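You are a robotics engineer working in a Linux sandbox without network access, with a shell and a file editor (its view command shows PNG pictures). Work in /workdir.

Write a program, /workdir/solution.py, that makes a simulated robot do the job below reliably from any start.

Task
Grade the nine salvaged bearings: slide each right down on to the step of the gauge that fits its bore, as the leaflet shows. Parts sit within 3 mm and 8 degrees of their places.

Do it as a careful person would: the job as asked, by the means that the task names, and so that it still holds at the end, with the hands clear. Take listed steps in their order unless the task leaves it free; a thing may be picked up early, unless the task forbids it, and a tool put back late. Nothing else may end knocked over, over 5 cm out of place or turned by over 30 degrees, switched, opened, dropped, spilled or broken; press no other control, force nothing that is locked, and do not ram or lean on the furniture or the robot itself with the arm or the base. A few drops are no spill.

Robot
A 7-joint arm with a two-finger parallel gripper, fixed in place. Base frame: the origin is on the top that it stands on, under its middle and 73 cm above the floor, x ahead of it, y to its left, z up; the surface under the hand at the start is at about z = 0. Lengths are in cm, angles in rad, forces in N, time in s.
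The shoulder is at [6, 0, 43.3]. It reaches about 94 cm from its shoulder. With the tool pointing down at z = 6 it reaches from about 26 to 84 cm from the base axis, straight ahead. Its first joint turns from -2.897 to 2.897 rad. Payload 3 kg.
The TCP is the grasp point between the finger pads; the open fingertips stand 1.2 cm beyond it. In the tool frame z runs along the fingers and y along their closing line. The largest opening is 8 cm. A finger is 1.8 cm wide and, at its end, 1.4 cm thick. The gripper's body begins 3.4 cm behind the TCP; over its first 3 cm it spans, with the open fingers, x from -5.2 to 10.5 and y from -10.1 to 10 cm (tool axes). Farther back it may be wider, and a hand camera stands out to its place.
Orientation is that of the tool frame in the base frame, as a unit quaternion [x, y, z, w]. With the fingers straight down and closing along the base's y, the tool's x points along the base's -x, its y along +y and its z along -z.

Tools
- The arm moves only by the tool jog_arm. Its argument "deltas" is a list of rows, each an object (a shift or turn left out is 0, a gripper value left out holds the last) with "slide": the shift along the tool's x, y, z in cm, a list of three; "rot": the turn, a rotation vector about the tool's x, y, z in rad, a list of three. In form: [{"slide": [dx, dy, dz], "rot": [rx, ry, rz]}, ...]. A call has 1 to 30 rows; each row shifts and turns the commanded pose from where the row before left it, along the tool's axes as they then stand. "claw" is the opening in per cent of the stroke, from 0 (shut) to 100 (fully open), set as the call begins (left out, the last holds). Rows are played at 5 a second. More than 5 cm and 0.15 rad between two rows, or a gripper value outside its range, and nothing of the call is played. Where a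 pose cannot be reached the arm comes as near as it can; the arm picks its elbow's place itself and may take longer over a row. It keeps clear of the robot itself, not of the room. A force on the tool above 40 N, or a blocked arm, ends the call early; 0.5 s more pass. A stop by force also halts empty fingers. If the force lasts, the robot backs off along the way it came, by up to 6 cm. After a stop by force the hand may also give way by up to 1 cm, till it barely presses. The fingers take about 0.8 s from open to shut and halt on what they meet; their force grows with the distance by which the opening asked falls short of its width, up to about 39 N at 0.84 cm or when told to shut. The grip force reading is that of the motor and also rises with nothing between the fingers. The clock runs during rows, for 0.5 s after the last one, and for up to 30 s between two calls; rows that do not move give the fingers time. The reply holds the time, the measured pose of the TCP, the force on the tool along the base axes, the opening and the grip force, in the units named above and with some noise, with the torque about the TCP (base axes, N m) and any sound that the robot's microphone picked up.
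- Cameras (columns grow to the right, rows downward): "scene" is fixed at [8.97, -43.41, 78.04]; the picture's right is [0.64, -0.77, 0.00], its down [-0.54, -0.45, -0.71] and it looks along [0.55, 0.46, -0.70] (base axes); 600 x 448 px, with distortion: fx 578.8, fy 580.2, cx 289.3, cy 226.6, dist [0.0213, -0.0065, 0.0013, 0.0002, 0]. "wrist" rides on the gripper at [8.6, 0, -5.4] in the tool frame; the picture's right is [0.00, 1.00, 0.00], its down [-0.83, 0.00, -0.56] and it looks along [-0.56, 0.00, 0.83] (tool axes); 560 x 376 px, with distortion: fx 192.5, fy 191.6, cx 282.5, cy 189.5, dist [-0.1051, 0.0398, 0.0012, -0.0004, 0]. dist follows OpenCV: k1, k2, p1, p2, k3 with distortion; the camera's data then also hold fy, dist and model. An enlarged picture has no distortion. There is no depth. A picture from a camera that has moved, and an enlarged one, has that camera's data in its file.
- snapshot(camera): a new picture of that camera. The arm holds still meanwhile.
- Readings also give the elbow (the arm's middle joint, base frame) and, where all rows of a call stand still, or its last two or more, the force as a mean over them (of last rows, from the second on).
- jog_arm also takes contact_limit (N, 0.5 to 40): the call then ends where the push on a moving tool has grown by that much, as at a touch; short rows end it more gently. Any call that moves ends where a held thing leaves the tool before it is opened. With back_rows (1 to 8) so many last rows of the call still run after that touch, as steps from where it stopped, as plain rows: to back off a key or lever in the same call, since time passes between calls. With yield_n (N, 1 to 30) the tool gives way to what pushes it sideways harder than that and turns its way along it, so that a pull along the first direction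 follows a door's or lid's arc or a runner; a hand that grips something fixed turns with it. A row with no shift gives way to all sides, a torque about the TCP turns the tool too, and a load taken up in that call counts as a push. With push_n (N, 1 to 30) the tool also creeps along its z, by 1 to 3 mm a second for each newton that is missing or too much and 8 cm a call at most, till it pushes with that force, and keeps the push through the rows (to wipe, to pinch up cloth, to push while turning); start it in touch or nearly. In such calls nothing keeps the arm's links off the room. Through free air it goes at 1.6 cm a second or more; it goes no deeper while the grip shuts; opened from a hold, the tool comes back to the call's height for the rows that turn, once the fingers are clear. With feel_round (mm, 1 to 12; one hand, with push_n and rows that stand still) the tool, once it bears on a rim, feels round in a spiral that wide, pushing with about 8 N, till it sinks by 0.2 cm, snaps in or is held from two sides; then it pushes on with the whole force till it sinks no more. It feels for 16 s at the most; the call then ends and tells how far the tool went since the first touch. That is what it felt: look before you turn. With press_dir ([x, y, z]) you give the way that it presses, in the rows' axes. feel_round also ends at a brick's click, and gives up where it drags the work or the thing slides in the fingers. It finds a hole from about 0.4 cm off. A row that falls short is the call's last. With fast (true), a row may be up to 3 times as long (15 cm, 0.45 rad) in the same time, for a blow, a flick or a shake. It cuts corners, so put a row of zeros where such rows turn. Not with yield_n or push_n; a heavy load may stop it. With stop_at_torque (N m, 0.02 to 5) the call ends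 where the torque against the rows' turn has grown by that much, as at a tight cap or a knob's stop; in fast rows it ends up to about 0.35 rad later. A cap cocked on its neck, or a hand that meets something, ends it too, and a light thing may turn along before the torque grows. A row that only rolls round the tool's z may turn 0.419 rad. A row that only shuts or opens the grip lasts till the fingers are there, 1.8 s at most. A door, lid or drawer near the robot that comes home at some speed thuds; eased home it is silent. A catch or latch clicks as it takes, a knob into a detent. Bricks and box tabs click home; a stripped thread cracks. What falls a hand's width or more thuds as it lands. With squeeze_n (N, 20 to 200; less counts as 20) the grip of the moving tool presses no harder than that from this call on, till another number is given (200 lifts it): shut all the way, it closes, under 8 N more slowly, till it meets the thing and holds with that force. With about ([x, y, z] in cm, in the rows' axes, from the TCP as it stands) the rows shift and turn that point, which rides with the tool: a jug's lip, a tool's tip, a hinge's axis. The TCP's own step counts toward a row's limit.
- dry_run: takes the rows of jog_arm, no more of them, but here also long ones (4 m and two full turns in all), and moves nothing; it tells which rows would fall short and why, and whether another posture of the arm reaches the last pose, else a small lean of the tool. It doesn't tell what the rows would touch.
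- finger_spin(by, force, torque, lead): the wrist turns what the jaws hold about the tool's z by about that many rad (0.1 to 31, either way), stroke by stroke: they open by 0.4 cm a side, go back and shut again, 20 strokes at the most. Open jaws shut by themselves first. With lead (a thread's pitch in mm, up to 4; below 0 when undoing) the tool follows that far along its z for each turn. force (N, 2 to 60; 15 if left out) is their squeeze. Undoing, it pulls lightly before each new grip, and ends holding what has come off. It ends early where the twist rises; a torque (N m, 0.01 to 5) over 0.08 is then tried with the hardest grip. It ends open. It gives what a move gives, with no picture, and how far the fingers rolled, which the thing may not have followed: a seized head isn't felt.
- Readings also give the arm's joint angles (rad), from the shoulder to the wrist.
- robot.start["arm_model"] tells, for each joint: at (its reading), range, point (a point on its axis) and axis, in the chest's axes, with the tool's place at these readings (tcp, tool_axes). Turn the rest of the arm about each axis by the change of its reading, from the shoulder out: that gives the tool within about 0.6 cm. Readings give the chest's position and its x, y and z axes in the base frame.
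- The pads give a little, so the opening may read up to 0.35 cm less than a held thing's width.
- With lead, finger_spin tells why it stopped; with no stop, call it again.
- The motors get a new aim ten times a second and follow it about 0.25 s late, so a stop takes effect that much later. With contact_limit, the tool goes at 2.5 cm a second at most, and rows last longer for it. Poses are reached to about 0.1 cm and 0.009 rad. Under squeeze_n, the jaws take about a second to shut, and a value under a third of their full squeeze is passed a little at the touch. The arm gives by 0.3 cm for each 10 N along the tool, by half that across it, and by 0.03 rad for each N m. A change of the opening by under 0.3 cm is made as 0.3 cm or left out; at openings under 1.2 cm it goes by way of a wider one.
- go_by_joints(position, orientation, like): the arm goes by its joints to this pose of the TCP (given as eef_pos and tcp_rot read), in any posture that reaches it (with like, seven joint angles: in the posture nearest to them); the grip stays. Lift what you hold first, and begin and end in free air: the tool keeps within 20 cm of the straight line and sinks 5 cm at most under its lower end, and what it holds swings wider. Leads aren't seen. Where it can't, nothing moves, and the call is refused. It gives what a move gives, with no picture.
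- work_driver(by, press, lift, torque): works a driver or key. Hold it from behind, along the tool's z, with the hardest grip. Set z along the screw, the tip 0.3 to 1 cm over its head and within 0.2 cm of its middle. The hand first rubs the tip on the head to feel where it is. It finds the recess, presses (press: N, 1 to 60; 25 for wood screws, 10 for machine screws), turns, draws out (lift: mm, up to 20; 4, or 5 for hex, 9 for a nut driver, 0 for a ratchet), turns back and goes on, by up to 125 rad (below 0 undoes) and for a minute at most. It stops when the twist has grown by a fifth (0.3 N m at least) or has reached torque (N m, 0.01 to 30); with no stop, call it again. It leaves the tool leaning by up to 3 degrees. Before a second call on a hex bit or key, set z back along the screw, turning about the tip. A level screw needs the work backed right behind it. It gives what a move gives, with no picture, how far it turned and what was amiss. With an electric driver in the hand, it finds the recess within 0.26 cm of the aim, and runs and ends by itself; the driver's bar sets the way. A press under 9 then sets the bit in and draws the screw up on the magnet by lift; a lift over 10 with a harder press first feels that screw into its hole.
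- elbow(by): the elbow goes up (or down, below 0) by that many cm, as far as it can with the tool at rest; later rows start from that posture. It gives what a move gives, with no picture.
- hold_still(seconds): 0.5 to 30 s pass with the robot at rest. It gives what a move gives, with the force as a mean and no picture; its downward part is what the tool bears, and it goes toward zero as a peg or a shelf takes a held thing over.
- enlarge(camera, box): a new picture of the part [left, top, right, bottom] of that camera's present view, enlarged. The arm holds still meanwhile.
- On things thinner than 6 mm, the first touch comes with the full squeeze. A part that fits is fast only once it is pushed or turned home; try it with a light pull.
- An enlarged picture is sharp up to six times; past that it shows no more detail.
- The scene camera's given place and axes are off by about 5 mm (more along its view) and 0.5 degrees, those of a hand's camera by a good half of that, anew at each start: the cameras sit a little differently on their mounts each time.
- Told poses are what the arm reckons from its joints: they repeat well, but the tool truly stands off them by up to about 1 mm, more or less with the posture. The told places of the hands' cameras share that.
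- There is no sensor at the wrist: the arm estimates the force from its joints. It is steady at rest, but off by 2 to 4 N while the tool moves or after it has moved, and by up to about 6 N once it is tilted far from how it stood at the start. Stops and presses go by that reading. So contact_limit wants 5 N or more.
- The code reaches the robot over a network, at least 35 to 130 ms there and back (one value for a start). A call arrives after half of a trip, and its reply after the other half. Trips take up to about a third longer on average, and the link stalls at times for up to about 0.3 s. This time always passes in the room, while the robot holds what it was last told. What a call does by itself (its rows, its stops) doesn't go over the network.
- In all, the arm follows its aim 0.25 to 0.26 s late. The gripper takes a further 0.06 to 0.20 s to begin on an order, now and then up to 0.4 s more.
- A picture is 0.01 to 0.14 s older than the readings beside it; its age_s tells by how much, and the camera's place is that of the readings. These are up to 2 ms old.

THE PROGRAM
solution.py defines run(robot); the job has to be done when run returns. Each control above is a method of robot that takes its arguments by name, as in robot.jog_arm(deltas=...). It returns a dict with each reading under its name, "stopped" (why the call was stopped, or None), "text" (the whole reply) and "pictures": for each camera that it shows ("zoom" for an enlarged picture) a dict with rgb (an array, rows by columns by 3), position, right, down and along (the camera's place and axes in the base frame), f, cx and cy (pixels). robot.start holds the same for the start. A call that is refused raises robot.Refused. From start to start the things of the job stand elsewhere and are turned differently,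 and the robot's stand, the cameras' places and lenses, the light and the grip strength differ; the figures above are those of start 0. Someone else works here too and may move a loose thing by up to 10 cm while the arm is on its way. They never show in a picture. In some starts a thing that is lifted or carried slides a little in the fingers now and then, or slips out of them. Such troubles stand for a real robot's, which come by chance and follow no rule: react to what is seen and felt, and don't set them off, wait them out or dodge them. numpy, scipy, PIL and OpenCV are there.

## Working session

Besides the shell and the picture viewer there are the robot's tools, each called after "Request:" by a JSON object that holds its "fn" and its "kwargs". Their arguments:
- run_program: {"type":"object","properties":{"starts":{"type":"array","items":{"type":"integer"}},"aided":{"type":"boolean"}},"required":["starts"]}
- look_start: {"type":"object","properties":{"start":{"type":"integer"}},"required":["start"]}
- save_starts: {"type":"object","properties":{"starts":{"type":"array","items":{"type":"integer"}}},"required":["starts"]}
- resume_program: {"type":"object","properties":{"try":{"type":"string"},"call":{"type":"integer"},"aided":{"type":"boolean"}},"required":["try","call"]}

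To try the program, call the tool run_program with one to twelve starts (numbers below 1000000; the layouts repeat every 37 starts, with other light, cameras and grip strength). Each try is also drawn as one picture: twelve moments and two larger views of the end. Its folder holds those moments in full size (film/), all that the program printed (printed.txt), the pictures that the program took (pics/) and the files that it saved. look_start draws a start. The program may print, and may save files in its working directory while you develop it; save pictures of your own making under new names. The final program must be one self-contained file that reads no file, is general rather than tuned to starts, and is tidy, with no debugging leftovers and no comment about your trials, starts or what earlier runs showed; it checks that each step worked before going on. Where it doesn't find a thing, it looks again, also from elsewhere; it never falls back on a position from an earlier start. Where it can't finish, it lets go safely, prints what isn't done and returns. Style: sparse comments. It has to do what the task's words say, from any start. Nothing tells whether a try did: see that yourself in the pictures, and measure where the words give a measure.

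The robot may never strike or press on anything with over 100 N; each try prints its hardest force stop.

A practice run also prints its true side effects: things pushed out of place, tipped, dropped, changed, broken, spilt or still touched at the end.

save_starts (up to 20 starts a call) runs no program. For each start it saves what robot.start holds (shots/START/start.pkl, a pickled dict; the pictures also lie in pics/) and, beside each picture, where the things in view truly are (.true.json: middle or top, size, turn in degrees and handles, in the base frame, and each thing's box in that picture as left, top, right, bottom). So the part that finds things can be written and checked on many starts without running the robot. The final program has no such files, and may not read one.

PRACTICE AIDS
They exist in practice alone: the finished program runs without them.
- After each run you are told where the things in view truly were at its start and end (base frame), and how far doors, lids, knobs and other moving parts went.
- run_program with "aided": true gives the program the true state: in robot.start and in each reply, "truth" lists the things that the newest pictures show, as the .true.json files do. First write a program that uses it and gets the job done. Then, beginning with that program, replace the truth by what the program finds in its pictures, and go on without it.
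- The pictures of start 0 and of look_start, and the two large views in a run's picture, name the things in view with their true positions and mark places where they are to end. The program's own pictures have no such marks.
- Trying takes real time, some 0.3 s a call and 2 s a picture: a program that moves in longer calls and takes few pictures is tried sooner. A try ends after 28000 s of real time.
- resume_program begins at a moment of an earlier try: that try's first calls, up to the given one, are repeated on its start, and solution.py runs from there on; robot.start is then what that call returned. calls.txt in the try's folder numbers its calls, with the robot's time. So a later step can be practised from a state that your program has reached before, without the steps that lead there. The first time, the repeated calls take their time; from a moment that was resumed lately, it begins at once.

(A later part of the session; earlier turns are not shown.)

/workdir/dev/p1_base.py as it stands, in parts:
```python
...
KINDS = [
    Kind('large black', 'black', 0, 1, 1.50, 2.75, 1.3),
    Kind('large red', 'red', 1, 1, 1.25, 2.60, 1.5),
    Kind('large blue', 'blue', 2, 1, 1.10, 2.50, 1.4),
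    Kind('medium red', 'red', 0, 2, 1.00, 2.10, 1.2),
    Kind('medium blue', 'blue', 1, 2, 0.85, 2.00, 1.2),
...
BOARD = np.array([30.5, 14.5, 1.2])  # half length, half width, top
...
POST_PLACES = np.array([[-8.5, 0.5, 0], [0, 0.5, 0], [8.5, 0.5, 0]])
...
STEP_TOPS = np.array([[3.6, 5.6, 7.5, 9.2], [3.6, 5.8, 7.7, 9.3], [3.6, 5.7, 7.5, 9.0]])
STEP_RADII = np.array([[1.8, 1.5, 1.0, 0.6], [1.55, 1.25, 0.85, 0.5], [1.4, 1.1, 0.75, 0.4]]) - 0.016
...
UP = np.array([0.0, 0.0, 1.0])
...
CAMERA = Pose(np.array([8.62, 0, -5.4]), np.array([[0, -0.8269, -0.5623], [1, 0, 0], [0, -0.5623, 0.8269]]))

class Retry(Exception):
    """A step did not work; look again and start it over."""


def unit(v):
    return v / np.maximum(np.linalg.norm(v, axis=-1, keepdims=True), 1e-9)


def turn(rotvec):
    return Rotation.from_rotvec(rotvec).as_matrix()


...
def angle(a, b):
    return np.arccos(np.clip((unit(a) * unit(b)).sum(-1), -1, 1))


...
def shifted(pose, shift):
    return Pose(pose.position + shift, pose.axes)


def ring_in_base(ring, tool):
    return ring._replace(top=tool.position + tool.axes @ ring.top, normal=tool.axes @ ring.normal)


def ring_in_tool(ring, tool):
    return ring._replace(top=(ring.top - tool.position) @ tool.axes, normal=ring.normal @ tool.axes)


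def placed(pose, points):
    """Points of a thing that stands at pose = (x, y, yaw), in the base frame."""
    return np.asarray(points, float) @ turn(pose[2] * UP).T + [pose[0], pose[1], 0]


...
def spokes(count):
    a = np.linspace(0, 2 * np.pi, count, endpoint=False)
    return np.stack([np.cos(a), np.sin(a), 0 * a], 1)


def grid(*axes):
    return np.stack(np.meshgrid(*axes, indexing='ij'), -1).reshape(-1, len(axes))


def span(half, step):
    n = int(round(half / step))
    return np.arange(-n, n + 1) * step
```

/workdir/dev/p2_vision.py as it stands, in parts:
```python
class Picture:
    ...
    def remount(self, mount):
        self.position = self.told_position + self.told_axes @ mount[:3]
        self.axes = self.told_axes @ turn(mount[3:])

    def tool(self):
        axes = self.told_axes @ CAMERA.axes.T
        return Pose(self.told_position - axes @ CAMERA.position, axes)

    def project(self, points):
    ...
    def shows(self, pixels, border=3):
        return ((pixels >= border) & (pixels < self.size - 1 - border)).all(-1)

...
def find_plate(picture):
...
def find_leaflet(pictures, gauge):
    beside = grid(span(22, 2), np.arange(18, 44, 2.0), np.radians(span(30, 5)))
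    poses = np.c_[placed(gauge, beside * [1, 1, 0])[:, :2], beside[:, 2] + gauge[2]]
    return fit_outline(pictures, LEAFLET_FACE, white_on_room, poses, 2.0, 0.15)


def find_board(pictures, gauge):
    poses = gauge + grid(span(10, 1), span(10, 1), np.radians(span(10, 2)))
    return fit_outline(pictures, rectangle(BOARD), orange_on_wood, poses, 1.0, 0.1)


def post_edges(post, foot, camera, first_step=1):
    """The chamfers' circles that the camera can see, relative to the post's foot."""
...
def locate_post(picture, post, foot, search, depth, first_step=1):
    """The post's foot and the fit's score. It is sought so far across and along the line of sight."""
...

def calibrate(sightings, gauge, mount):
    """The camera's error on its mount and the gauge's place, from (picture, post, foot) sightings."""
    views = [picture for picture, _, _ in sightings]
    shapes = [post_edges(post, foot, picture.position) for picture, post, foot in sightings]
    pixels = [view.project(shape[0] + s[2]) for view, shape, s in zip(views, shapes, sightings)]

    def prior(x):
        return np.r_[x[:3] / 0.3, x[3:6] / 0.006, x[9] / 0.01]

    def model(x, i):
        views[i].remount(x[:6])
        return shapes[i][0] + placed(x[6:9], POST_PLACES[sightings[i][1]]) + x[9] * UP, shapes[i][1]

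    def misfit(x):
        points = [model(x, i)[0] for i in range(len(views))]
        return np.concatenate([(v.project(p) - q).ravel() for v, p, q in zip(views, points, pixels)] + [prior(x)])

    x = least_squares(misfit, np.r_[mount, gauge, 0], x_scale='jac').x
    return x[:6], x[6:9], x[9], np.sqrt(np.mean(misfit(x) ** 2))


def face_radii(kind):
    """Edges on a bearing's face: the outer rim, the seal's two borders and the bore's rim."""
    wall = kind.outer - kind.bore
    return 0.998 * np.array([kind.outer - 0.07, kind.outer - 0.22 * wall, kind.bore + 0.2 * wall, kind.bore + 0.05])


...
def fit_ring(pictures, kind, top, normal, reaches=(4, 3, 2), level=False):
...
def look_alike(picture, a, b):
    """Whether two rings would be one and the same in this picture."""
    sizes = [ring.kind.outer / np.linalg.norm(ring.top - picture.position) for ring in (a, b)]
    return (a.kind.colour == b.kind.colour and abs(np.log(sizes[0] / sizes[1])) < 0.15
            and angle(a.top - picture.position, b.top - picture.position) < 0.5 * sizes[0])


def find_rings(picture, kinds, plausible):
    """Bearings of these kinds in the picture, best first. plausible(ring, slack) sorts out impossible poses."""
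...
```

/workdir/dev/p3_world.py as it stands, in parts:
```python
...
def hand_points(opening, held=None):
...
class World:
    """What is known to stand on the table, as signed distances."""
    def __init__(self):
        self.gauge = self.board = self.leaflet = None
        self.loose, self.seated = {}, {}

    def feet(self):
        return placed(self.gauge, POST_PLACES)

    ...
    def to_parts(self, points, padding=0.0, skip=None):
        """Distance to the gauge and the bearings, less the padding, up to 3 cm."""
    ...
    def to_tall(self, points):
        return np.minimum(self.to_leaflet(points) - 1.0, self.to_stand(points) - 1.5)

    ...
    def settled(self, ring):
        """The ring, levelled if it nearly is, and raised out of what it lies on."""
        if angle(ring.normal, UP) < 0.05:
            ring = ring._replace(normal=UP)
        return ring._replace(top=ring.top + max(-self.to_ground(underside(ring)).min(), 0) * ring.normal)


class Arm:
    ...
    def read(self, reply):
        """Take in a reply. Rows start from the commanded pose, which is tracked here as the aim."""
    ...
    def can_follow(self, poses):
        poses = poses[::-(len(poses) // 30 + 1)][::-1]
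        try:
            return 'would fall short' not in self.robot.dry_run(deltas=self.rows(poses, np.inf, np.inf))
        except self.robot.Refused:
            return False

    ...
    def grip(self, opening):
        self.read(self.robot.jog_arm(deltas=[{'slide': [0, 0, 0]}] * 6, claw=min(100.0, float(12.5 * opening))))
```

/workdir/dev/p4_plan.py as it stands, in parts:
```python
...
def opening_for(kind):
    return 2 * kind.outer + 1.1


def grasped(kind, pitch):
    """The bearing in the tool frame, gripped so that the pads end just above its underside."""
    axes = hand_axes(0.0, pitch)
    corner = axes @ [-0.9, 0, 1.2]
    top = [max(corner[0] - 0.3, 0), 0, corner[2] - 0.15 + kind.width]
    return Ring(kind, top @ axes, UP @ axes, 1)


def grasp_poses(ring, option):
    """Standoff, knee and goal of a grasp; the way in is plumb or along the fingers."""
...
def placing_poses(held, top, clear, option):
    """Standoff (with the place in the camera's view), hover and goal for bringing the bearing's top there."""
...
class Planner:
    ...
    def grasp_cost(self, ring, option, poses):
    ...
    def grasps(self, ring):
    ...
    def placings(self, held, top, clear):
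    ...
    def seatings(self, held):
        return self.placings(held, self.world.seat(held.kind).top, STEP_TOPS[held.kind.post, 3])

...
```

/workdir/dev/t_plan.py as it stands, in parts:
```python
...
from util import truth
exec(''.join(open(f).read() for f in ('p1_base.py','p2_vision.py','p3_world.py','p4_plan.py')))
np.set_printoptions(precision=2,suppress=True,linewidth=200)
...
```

```bash
cd /workdir/dev; (OMP_NUM_THREADS=1 python3 t_plan.py $(seq 0 18) > /tmp/plan_a.txt 2>&1 &); (OMP_NUM_THREADS=1 python3 t_plan.py $(seq 19 36) > /tmp/plan_b.txt 2>&1 &)
cat > p5_job.py <<'E'
class Job:
    def __init__(self, robot):
        self.robot, self.arm, self.world = robot, Arm(robot), World()
        self.planner = Planner(self.arm, self.world)
        self.lens = Picture(robot.start['pictures']['wrist'])
        self.mount = np.zeros(6)
        self.offset = self.camera_offset(self.lens.data)
        self.held = None
        self.way_out = []

    def camera_offset(self, data):
        return data['position'] - self.arm.pose.position - self.arm.pose.axes @ CAMERA.position

    def picture(self, data):
        self.offset += 0.25 * (self.camera_offset(data) - self.offset)
        return Picture(data, self.mount, self.offset)

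    def snapshot(self):
        return self.picture(self.robot.snapshot(camera='wrist')['pictures']['wrist'])

    def zoom(self, target, radius):
        ray = (target - self.arm.pose.position - self.arm.pose.axes @ CAMERA.position) @ self.arm.pose.axes @ CAMERA.axes
        point = self.lens.position + self.lens.axes @ (ray - self.mount[:3])
        size = self.lens.size
        half = size * np.clip(radius * self.lens.scale(point) / size[1], 1 / 12, 1 / 2)
        middle = np.clip(self.lens.project(point), half, size - half)
        box = [int(round(v)) for v in np.r_[middle - half, middle + half]]
        return self.picture(self.robot.enlarge(camera='wrist', box=box)['pictures']['zoom'])

    def points(self):
        return hand_points(self.arm.width, self.held)

    def move(self, poses, step=4.0, **options):
        """Move the tool; True if it arrived. Raises Retry if the bearing has left the fingers."""
        arrived = self.arm.move(poses, step, **options)
        if self.held is not None and (not arrived or self.arm.width < 2 * self.held.kind.outer - 0.3):
            self.arm.grip(0)
            if self.arm.width < 0.5:
                self.world.last_seen[self.held.kind] = self.arm.pose.position * [1, 1, 0]
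                self.held = None
                raise Retry('it slipped out of the fingers')
        return arrived

    def go(self, plans, opening=None):
        """Travel to the first pose of the best plan that the arm can carry out."""
        points = self.points() if opening is None else np.r_[self.points(), hand_points(opening)]
        for plan in islice(plans, 25):
            route = self.planner.route(plan.joints, points)
            if route and self.arm.can_follow(route + plan.poses):
                options = {} if opening is None else {'claw': float(12.5 * opening)}
                if not self.move(route, **options) and not self.move(route[-1:], 1.0, contact_limit=TOUCH):
                    raise Retry('the arm did not get there')
                return plan
        raise Retry('no clear way for the arm')

    def look_at(self, target, direction, distance):
        self.go(self.planner.views(target, unit(direction), distance, self.points()))

    def rise(self, height):
        self.move([shifted(self.arm.aim, max(height - self.arm.aim.position[2], 0) * UP)])

    def find_gauge(self):
        """Place the gauge, the leaflet and the board, and calibrate the camera on the posts."""
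        guesses = [find_plate(Picture(data)) for data in self.robot.start['pictures'].values()]
        places = [gauge * [1, 1, 0] for gauge, score in sorted(guesses, key=lambda guess: -guess[1]) if score > 0.35]
        places += [55 * spokes(8)[i] for i in (0, 1, -1, 2, -2)]
        if self.world.gauge is not None:
            places.insert(0, self.world.gauge * [1, 1, 0])
        for place in places:
            try:
                self.look_at(place, UP, 42)
                overview = self.snapshot()
                gauge, score = find_plate(overview)
                if score > 0.45:
                    self.world.gauge = self.oriented(gauge)
                    return self.measure_table(overview)
            except Retry:
                continue
        raise Retry('the gauge was not found')

    def oriented(self, gauge):
        """The plate's pose or its half turn, whichever has the posts in their order."""
        turned = gauge + [0, 0, np.pi]
        picture = self.zoom(placed(gauge, [0, 0, 7]), 11)
        scores = [sum(locate_post(picture, post, placed(pose, POST_PLACES[post]), 1.0, 0.3)[1] for post in (0, 2))
                  for pose in (gauge, turned)]
        return gauge if scores[0] > scores[1] else turned

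    def measure_table(self, overview):
        world = self.world
        pictures = [overview]
        for side in world.gauge, world.gauge + [0, 0, np.pi]:
            self.look_at(placed(side, [0, 22, 12]), turn(side[2] * UP) @ [0, -0.7, 1], 38)
            pictures.append(self.snapshot())
            leaflet, score = find_leaflet(pictures, side)
            if score > 0.4:
                world.leaflet = leaflet
                break
        else:
            raise Retry('the leaflet was not found')
        self.calibrate_camera()
        for picture in pictures:
            picture.remount(self.mount)
        world.leaflet = find_leaflet(pictures, side)[0]
        world.board = find_board(pictures, world.gauge)[0]

    def calibrate_camera(self):
        sightings = []
        for post, side, distance in CALIBRATION_VIEWS:
            foot = self.world.feet()[post]
            try:
                self.look_at(foot + 7.5 * UP, turn((self.world.gauge[2] + side) * UP) @ [0.6, 0, 1], distance)
            except Retry:
                continue
            picture = self.zoom(foot + 7.5 * UP, 3.8)
            foot, score = locate_post(picture, post, foot, 1.4, 0.9)
            if score > 0.5:
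                sightings.append((picture, post, foot))
            if len(sightings) >= 5:
                mount, gauge, misfit = calibrate(sightings, self.world.gauge)
                if misfit.max() < 0.07:
                    self.mount, self.world.gauge = mount, gauge
                    return
                del sightings[misfit.argmax()]
        raise Retry('the posts could not be measured')

    def note_rings(self, picture):
        """Update the loose bearings from a picture, and return those that it shows."""
        world, seen = self.world, {}
        for ring in find_rings(picture, [kind for kind in KINDS if kind not in world.seated], world.could_lie):
            if ring.kind not in seen and not any(look_alike(picture, ring, other)
                                                 for other in [*seen.values(), *world.seated.values()]):
                seen[ring.kind] = world.loose[ring.kind] = world.settled(ring)
                world.last_seen[ring.kind] = ring.top * [1, 1, 0]
        return seen

    def scan(self, spot, direction=UP):
        try:
            self.look_at(spot + 2 * UP, direction, 27)
        except Retry:
            return
        self.note_rings(self.zoom(spot + 2 * UP, 12))

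    def survey(self):
        for spot in placed(self.world.board, [[-24, 8, 0], [-24, -8, 0], [23, -8, 0], [23, 8, 0]]):
            self.scan(spot)

    def find(self, kind):
        """Look for the bearing where it was last seen, then ever farther off, from above and from the side."""
        world = self.world
        last = world.last_seen.get(kind, world.gauge * [1, 1, 0])
        spots = placed(world.board, grid(span(48, 16), span(32, 16), [0]))
        spots = [spot for spot in spots if np.linalg.norm(spot) < 98 and world.to_tall(spot + 8 * UP) > -3]
        spots = [last] + sorted(spots, key=lambda spot: np.linalg.norm(spot - last))
        slants = [UP + 0.8 * out for out in spokes(3)]
        views = [(spot, UP) for spot in spots[:7]] + [(spot, slant) for slant in slants for spot in spots[:1]]
        views += [(spot, UP) for spot in spots[7:]] + [(spot, slant) for slant in slants[:2] for spot in spots[1:16]]
        for view in views:
            if kind in world.loose:
                return
            self.scan(*view)
        if kind not in world.loose:
            raise Lost('it was not found')

    def approach(self, kind):
        """Bring the open fingers to a standoff from the bearing, and return the poses that lead to the grasp."""
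        for _ in range(4):
            expected = self.world.loose[kind]
            plan = self.go(self.planner.grasps(expected), opening_for(kind))
            ring = self.note_rings(self.zoom(expected.top, kind.outer + 3.5)).get(kind)
            if ring is None:
                del self.world.loose[kind]
                raise Retry('it is not where it was seen')
            poses = grasp_poses(ring, plan.option)
            close = np.linalg.norm(ring.top - expected.top) < 1.0 and angle(ring.normal, expected.normal) < 0.15
            if close and self.planner.grasp_cost(ring, plan.option, poses) < np.inf:
                return poses, grasped(kind, plan.option[1])
        raise Retry('its place is unclear')

    def pick(self, kind):
        (standoff, knee, goal), held = self.approach(kind)
        self.way_out = [standoff]
        if not self.move([standoff, knee], 1.0, contact_limit=TOUCH):
            raise Retry('the hand touched something on its way in')
        self.way_out = [knee, standoff]
        if not self.move([goal], 0.3, contact_limit=TOUCH):
            raise Retry('the fingers touched something')
        self.arm.grip(0)
        del self.world.loose[kind]
        if abs(self.arm.width - 2 * kind.outer + 0.1) > 0.25:
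            self.arm.grip(opening_for(kind))
            raise Retry('the fingers did not close on it')
        self.held = held
        self.withdraw()

    def withdraw(self):
        poses, self.way_out = self.way_out, []
        for pose in poses:
            self.move([pose], 1.5)

    def measure_held(self):
        """Measure how the bearing sits in the fingers."""
        kind = self.held.kind
        guess = ring_in_base(self.held, self.arm.pose)
        picture = self.zoom(guess.top, kind.outer + 1.0)

        def in_fingers(ring, slack):
            inside = ring_in_tool(ring, picture.tool())
            middle = inside.top - kind.width / 2 * inside.normal
            return abs(middle[1]) < 0.3 + slack and np.linalg.norm(middle) < 2.5 + slack and abs(inside.normal[1]) < 0.4

        rings = find_rings(picture, [kind], in_fingers)
        if not rings:
            raise Retry('it cannot be seen in the fingers')
        self.held = ring_in_tool(rings[0], picture.tool())

    def measure_post(self, kind):
        """The seat's place as the camera sees it from here."""
        foot = self.world.feet()[kind.post]
        first = max(kind.step - 1, 1)
        picture = self.zoom(foot + STEP_TOPS[kind.post, first:].mean() * UP, STEP_RADII[kind.post, first] + 1.3)
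        found, score = locate_post(picture, kind.post, foot, 0.6, 0.05, first)
        if score < 0.45:
            return None
        return self.world.seat(kind).top + (found - foot) * [1, 1, 0]

    def slide_on(self, kind):
        step_top, tip = STEP_TOPS[kind.post, [kind.step, 3]]
        for nudge in NUDGES:
            self.measure_held()
            plan = self.go(self.planner.seatings(self.held))
            seat = self.measure_post(kind)
            if seat is None:
                self.find_gauge()
                continue
            seat = seat + turn(plan.option[0] * UP) @ nudge
            standoff, hover, goal = placing_poses(self.held, seat, tip, plan.option)
            self.move([shifted(hover, 1.3 * UP), hover], 1.5)
            before = self.held
            self.measure_held()
            if np.linalg.norm(self.held.top - before.top) > 0.4 or angle(self.held.normal, before.normal) > 0.1:
                self.move([shifted(hover, 2 * UP)], 1.5)
                continue
            standoff, hover, goal = placing_poses(self.held, seat, tip, plan.option)
            self.way_out = [shifted(hover, 1.3 * UP)]
            entry = shifted(goal, (step_top + 0.5 + kind.width - seat[2] - plan.option[1]) * UP)
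            if self.move([hover, hover, entry], 0.5, contact_limit=TOUCH):
                if self.move([shifted(goal, -0.05 * UP)], 0.2, contact_limit=TOUCH):
                    return self.let_go()
                self.measure_held()
                ring = ring_in_base(self.held, self.arm.pose)
                if ring.top[2] - kind.width < step_top - 0.7:
                    return self.let_go()
            self.withdraw()
        raise Retry('it does not go on to its step')

    def let_go(self):
        self.arm.grip(opening_for(self.held.kind))
        self.held = None
        self.withdraw()

    def check_seated(self, kind):
        seat = self.world.seat(kind)
        for side in None, -1.2, 0.6, 2.6:
            if side is not None:
                self.look_at(seat.top, turn((self.world.gauge[2] + side) * UP) @ [0.35, 0, 1], 19)
            picture = self.zoom(seat.top, kind.outer + 1.5)
            for ring in [fit_ring([picture], kind, seat.top, UP, (5, 3, 2))] + find_rings(picture, [kind], self.world.could_lie):
                if ring.score > 0.5 and np.linalg.norm(ring.top - seat.top) < 0.27 and angle(ring.normal, UP) < 0.1:
                    self.world.seated[kind] = seat
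                    return
        self.world.last_seen[kind] = seat.top * [1, 1, 0]
        raise Retry('it is not down on its step')

    def put_down(self):
        """Lay the held bearing on a free spot of the board."""
        world, kind = self.world, self.held.kind
        spots = placed(world.board, grid(span(24, 4), span(10, 5), [BOARD[2]]))
        free = np.minimum(world.to_parts(spots + UP, kind.outer), world.to_tall(spots + 8 * UP) - 8)
        order = np.argsort(np.abs(np.linalg.norm(spots, axis=1) - 50) - 10 * np.minimum(free, 3))
        for spot in spots[order[free[order] > 1]][:6]:
            try:
                plan = self.go(self.planner.placings(self.held, spot + kind.width * UP, 5))
            except Retry:
                if self.held is None:
                    return
                continue
            self.way_out = plan.poses[1:2]
            self.move(plan.poses[1:], 0.5, contact_limit=TOUCH)
            world.last_seen[kind] = spot * [1, 1, 0]
            return self.let_go()

    def recover(self):
        try:
            self.withdraw()
            if self.held is not None:
                self.put_down()
        except Retry:
            pass

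    def grade(self, kind):
        for _ in range(8):
            try:
                if self.held is None:
                    self.find(kind)
                    self.pick(kind)
                self.slide_on(kind)
                self.check_seated(kind)
                return True
            except Retry as reason:
                print(f'{kind.name} bearing: {reason}')
                self.recover()
                if isinstance(reason, Lost):
                    break
        return False

    def run(self):
        self.rise(38)
        self.find_gauge()
        self.survey()
        for kind in KINDS:
            if all(other in self.world.seated for other in KINDS if other.post == kind.post and other.step < kind.step):
                self.grade(kind)


def run(robot):
    job = Job(robot)
    try:
        job.run()
    except (Retry, robot.Refused) as reason:
        print(f'Stopped: {reason}')
    job.rise(22)
    missing = [kind.name for kind in KINDS if kind not in job.world.seated]
    print('Not seated: ' + ', '.join(missing) if missing else 'All nine bearings are seated.')
E
python3 - <<'E'
s=open('p1_base.py').read()
s=s.replace('''def unit(v):''','''class Lost(Retry):
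    """A thing is nowhere to be seen."""


def unit(v):''')
s=s.replace('''

class Retry(''','''
TOUCH = 10  # N
# Post, side to look from (rad), distance.
CALIBRATION_VIEWS = [(1, -1.6, 28), (2, -2.4, 16), (0, -0.8, 16), (0, 1.6, 17), (2, 2.6, 17),
                     (1, 0.8, 16), (0, -2.0, 24), (2, -1.2, 20), (1, 2.2, 22), (0, 3.0, 19)]
NUDGES = 0.08 * np.array([[0, 0, 0], [0, 0, 0], [1, 0, 0], [-1, 0, 0], [0, 1, 0], [0, -1, 0]])


class Retry(''',1)
open('p1_base.py','w').write(s)
s=open('p3_world.py').read()
s=s.replace("self.loose, self.seated = {}, {}","self.loose, self.seated, self.last_seen = {}, {}, {}")
open('p3_world.py','w').write(s)
s=open('p2_vision.py').read()
a=s.index("def calibrate("); b=s.index("def face_radii(")
s=s[:a]+'''def calibrate(sightings, gauge):
    """From (picture, post, foot) sightings: the camera's error on its mount, the gauge's pose, and each misfit in cm."""
    seen = []
    for picture, post, foot in sightings:
        points = post_edges(post, foot, picture.position)[0][::6]
        seen.append((points, picture.project(points + foot), picture.scale(foot + 7.5 * UP)))

    def misfits(x):
        for (picture, post, _), (points, pixels, scale) in zip(sightings, seen):
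            picture.remount(x[:6])
            yield (picture.project(points + placed(x[6:], POST_PLACES[post])) - pixels).ravel() / scale / np.sqrt(len(points))

    def residuals(x):
        return np.concatenate([*misfits(x), 0.025 * x[:3] / 0.3, 0.025 * x[3:6] / 0.006])

    x = least_squares(residuals, np.r_[np.zeros(6), gauge], x_scale='jac').x
    return x[:6], x[6:], np.array([np.linalg.norm(misfit) for misfit in misfits(x)])


'''+s[b:]
open('p2_vision.py','w').write(s)
E
cat > debug.py <<'E'


import pickle, time, traceback
np.set_printoptions(precision=2, suppress=True, linewidth=200)
LOG = []
T0 = time.time()
TRUTH = {}
NPIC = [0]
def _wrap(owner, name, show):
    f = getattr(owner, name) if not isinstance(owner, dict) else owner[name]
    def g(*a, **k):
        t = time.process_time()
        r = f(*a, **k)
        try:
            m = show(r, *a, **k)
            if m is not None: print('  [%4.0f %.1f] %s:' % (time.time() - T0, time.process_time() - t, name), m, flush=True)
        except Exception: traceback.print_exc()
        return r
    if isinstance(owner, dict): owner[name] = g
    else: setattr(owner, name, g)
def _err(ring):
    t = TRUTH.get(ring.kind.name + ' bearing')
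    c = ring.top - ring.kind.width / 2 * ring.normal
    s = '%s %.2f c %s tilt %.1f' % (ring.kind.name, ring.score, c, np.degrees(angle(ring.normal, UP)))
    return s if t is None else s + ' ERR %s/%s' % (c - t['centre'], t['tilt'])
def _perr(p, name):
    t = TRUTH.get(name)
    if p is None: return None
    return np.r_[p[:2], np.degrees(p[2])] if t is None else ('ERR', np.r_[p[:2] - t['centre'][:2], (np.degrees(p[2]) - t['yaw'] + 180) % 360 - 180])
class Spy:
    def __init__(s, robot):
        s.r = robot; s.start = robot.start; s.Refused = robot.Refused
        for t in robot.start.get('truth') or []: TRUTH[t['name']] = t
    def __getattr__(s, n):
        def f(**k):
            r = getattr(s.r, n)(**k)
            for t in r.get('truth') or []: TRUTH[t['name']] = t
            if r.get('pictures'): NPIC[0] += 1; next(iter(r['pictures'].values()))['n'] = NPIC[0]
            if r.get('stopped'): print('    STOP', n, r['stopped'], r.get('eef_pos'), r.get('force'), r.get('width'))
            if 'would fall short' in r: print('    DRY', r['would fall short'])
            extra = [k for k in r if k not in s.start and k not in ('truth', 'would fall short', 'mean force') and not k.startswith('joints')]
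            if extra: print('    EXTRA', {k: r[k] for k in extra})
            return r
        return f
G = globals()
_n = lambda p: '#%s' % p.data.get('n')
_wrap(G, 'find_plate', lambda r, p: (_n(p), _perr(r[0], 'bearing gauge'), round(float(r[1]), 2)))
_wrap(G, 'find_leaflet', lambda r, *a: (_perr(r[0], 'leaflet'), round(float(r[1]), 2)))
_wrap(G, 'find_board', lambda r, *a: (_perr(r[0], 'bearing board'), round(float(r[1]), 2)))
def _lp(r, p, post, foot, *a):
    LOG.append(('post', p.data.get('n'), p.position, p.axes, post, foot, a, r)); return '%s post %d shift %s score %.2f' % (_n(p), post, r[0] - foot, r[1])
_wrap(G, 'locate_post', _lp)
_wrap(G, 'calibrate', lambda r, *a: (r[0][:3], 1000 * r[0][3:], _perr(r[1], 'bearing gauge'), 10 * r[2]))
def _fr(r, p, kinds, pl):
    best = {}
    for x in r: best.setdefault(x.kind, x)
    LOG.append(('rings', p.data.get('n'), p.position, p.axes, [k.name for k in kinds], pl.__name__, [(x.kind.name, x.top, x.normal, x.score) for x in r], dict(TRUTH)))
    return _n(p) + ' ' + pl.__name__ + ''.join('\n        ' + _err(x) for x in best.values())
_wrap(G, 'find_rings', _fr)
_wrap(Job, 'go', lambda r, j, *a: 'cost %.1f opt %s at %s q %s plan-q %s' % (r.cost, np.degrees(r.option), j.arm.pose.position, j.arm.joints, j.arm.joints - r.joints))
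_wrap(Job, 'measure_held', lambda r, j: 'top %s pitch %.1f roll %.1f w %.2f' % (j.held.top, np.degrees(np.arctan2(j.held.normal[0], -j.held.normal[2])), np.degrees(j.held.normal[1]), j.arm.width))
_wrap(Job, 'grade', lambda r, j, k: '======== %s %s %s' % (k.name, r, TRUTH.get(k.name + ' bearing', {}).get('centre')))
_run = run
def run(robot):
    try: _run(Spy(robot))
    except Exception: traceback.print_exc(file=__import__('sys').stdout)
    pickle.dump(LOG, open('log.pkl', 'wb'))
E
cat > build.sh <<'E'
#!/bin/bash
cd /workdir/dev
python3 - "$@" <<'P'
import sys
parts=[open(f).read().strip('\n') for f in ('p1_base.py','p2_vision.py','p3_world.py','p4_plan.py','p5_job.py')]
s='\n\n\n'.join(parts)+'\n'
if 'debug' in sys.argv: s+=open('debug.py').read()
for a in sys.argv[1:]:
    if a.endswith('.py'): s+=open(a).read()
open('../solution.py','w').write(s); compile(s,'solution.py','exec'); print(s.count('\n'),'lines')
P
E
chmod +x build.sh; ./build.sh debug; sleep 420; cat /tmp/plan_a.txt /tmp/plan_b.txt | awk '/^start/{s=$2} /NO GRASP|None|missing|grasp ([3-9]|[1-9][0-9])\./{print s": "$0}'; grep -c start /tmp/plan_?.txt
```

```text
1258 lines
2:    large black  [82.  18.   2.5] tilt  0 grasp 3.3 [-105.   30.] 0.0 rows 19 | place ('3.3', 30, 0.5) rows 25 maxz 24 t 8.5 0.4 0.5 0.7
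3:    large red    [15.6 22.6  2.7] tilt  0 grasp 4.3 [75. 50.] 1.0 rows 16 | place ('1.0', 90, 0.0) rows 16 maxz 17 t 11.2 0.9 0.9 1.1
3:    medium black NO GRASP [ 6.54 24.14  1.96] [-0.46 -0.46  0.75]
20:    large black  [80.7 15.   2.5] tilt  0 grasp 4.2 [-165.   20.] 0.0 rows 30 | place ('4.8', 15, 1.0) rows 37 maxz 22 t 8.0 0.3 0.7 0.3
25:    large black  [76.5 20.9  2.5] tilt  0 grasp 3.1 [-90.  30.] 0.0 rows 25 | place ('3.2', 30, 0.5) rows 24 maxz 24 t 15.1 1.1 1.0 0.8
25:    medium black [27.9  25.67  1.8 ] tilt 29 grasp 2.8 [-105.   10.] 0.0 rows None | place 
/tmp/plan_a.txt:7
/tmp/plan_b.txt:7
```

Request:
{"fn": "run_program", "kwargs": {"starts": [0], "aided": true}}

```text
start 0: the program ran to its end; ended at 5494 s after 2876 calls; force stops 0; side effects: none; picture: runs/010_start0/film.png
truly, at the start (base frame, cm): large black bearing middle [79.2, 17.6, 1.9], turned 161.0 degrees; medium red bearing middle [84.5, 4.5, 1.8], turned 0.0 degrees; small blue bearing middle [41.2, -0.8, 1.7], turned 36.0 degrees; large red bearing middle [31.4, 1.4, 2.0], turned -26.0 degrees; medium blue bearing middle [40.3, 11.1, 1.8], turned 164.0 degrees; small black bearing middle [74.2, 2.1, 1.7], turned 151.0 degrees; large blue bearing middle [72.4, -8.2, 1.9], turned 20.0 degrees; medium black bearing middle [27.7, 12.0, 1.8], turned 75.0 degrees; small red bearing middle [40.5, 4.5, 1.6], turned 0.0 degrees; bearing gauge middle [58.0, 6.5, 5.3], turned 0.0 degrees; leaflet middle [53.0, 34.2, 13.3], turned -6.0 degrees; bearing board middle [58.0, 5.0, 0.6], turned 0.0 degrees
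truly, at the end (base frame, cm): large black bearing middle [58.0, -5.0, 1.9], turned -20.0 degrees; medium red bearing middle [84.5, 4.5, 1.8], turned 0.0 degrees; small blue bearing middle [41.2, -0.8, 1.7], turned 36.0 degrees; large red bearing middle [58.1, -5.0, 3.3], turned -26.0 degrees; medium blue bearing middle [40.3, 11.1, 1.8], turned 164.0 degrees; small black bearing middle [74.2, 2.1, 1.7], turned 151.0 degrees; large blue bearing middle [66.5, 7.0, 4.3], turned 154.0 degrees; medium black bearing middle [27.7, 12.0, 1.8], turned 75.0 degrees; small red bearing middle [40.5, 4.5, 1.6], turned 0.0 degrees; bearing gauge middle [58.0, 6.5, 5.3], turned 0.0 degrees; bearing board middle [58.0, 5.0, 0.6], turned 0.0 degrees; leaflet middle [53.0, 34.2, 13.3], turned -6.0 degrees
4] find_rings: #988 could_lie
        large blue 0.96 c [49.95 -4.98  2.15] tilt 0.7 ERR [-0.05  0.02  0.25]/0
        small blue 0.89 c [41.25 -0.8   1.94] tilt 0.8 ERR [ 0.05 -0.    0.24]/0
        large red 0.82 c [58.37 -4.91  3.38] tilt 26.2 ERR [0.27 0.09 0.08]/0
        small red 0.75 c [40.34  4.65  2.13] tilt 60.8 ERR [-0.16  0.15  0.53]/0
        small black 0.60 c [56.19 -4.57  1.9 ] tilt 81.1 ERR [-18.01  -6.67   0.2 ]/0
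    EXTRA {'every row is in reach': ''}
  [9488 9.6] go: cost 1.7 opt [-45.  35.   0.] at [49.96 -4.95 10.87] q [-0.06  0.6  -0.15  2.15  0.49  0.99  0.19] plan-q [ 0.21  0.01 -0.21 -0.01  0.14  0.04 -0.1 ]
    EXTRA {'2.64 times; it has an f, cx and cy of its own': ''}
  [9495 6.7] find_rings: #989 could_lie
        large blue 0.87 c [49.95 -4.96  2.06] tilt 0.4 ERR [-0.05  0.04  0.16]/0
    EXTRA {'2.42 times; it has an f, cx and cy of its own': ''}
  [9511 1.2] find_rings: #990 in_fingers
        large blue 0.77 c [49.99 -5.02  9.78] tilt 0.8 ERR [-0.01  0.08  0.18]/1
  [9511 1.2] measure_held: top [-0.22 -0.01  0.27] pitch 34.3 roll 0.0 w 4.92
    EXTRA {'every row is in reach': ''}
  [9517 0.6] go: cost 2.2 opt [ 0.   28.65] at [57.67  7.05 12.89] q [ 0.17  0.73 -0.06  1.78  0.11  1.23  0.04] plan-q [ 0.06  0.   -0.07 -0.    0.05  0.01 -0.04]
    EXTRA {'5.25 times; it has an f, cx and cy of its own': ''}
  [9519 0.2] locate_post: #991 post 2 shift [-0.   -0.    0.06] score 0.46
    EXTRA {'2.45 times; it has an f, cx and cy of its own': ''}
  [9525 2.0] find_rings: #992 in_fingers
        large blue 0.87 c [66.52  7.06 10.56] tilt 0.4 ERR [0.02 0.06 0.16]/1
  [9525 2.1] measure_held: top [-0.22 -0.01  0.27] pitch 34.7 roll -0.1 w 4.92
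    EXTRA {'3.98 times; it has an f, cx and cy of its own': ''}
  [9542 2.0] find_rings: #993 could_lie
        large blue 0.83 c [66.49  7.05  4.5 ] tilt 0.4 ERR [-0.01  0.05  0.2 ]/0
  [9542 392.7] grade: ======== large blue True [66.5, 7.0, 4.3]
medium black bearing: no clear way for the arm
medium black bearing: no clear way for the arm
medium black bearing: no clear way for the arm
medium black bearing: no clear way for the arm
medium black bearing: no clear way for the arm
medium black bearing: no clear way for the arm
medium black bearing: no clear way for the arm
medium black bearing: no clear way for the arm
  [9581 38.5] grade: ======== medium black False [27.7, 12.0, 1.8]
Not seated: large black, large red, medium red, medium blue, medium black, small blue, small black, small red
```

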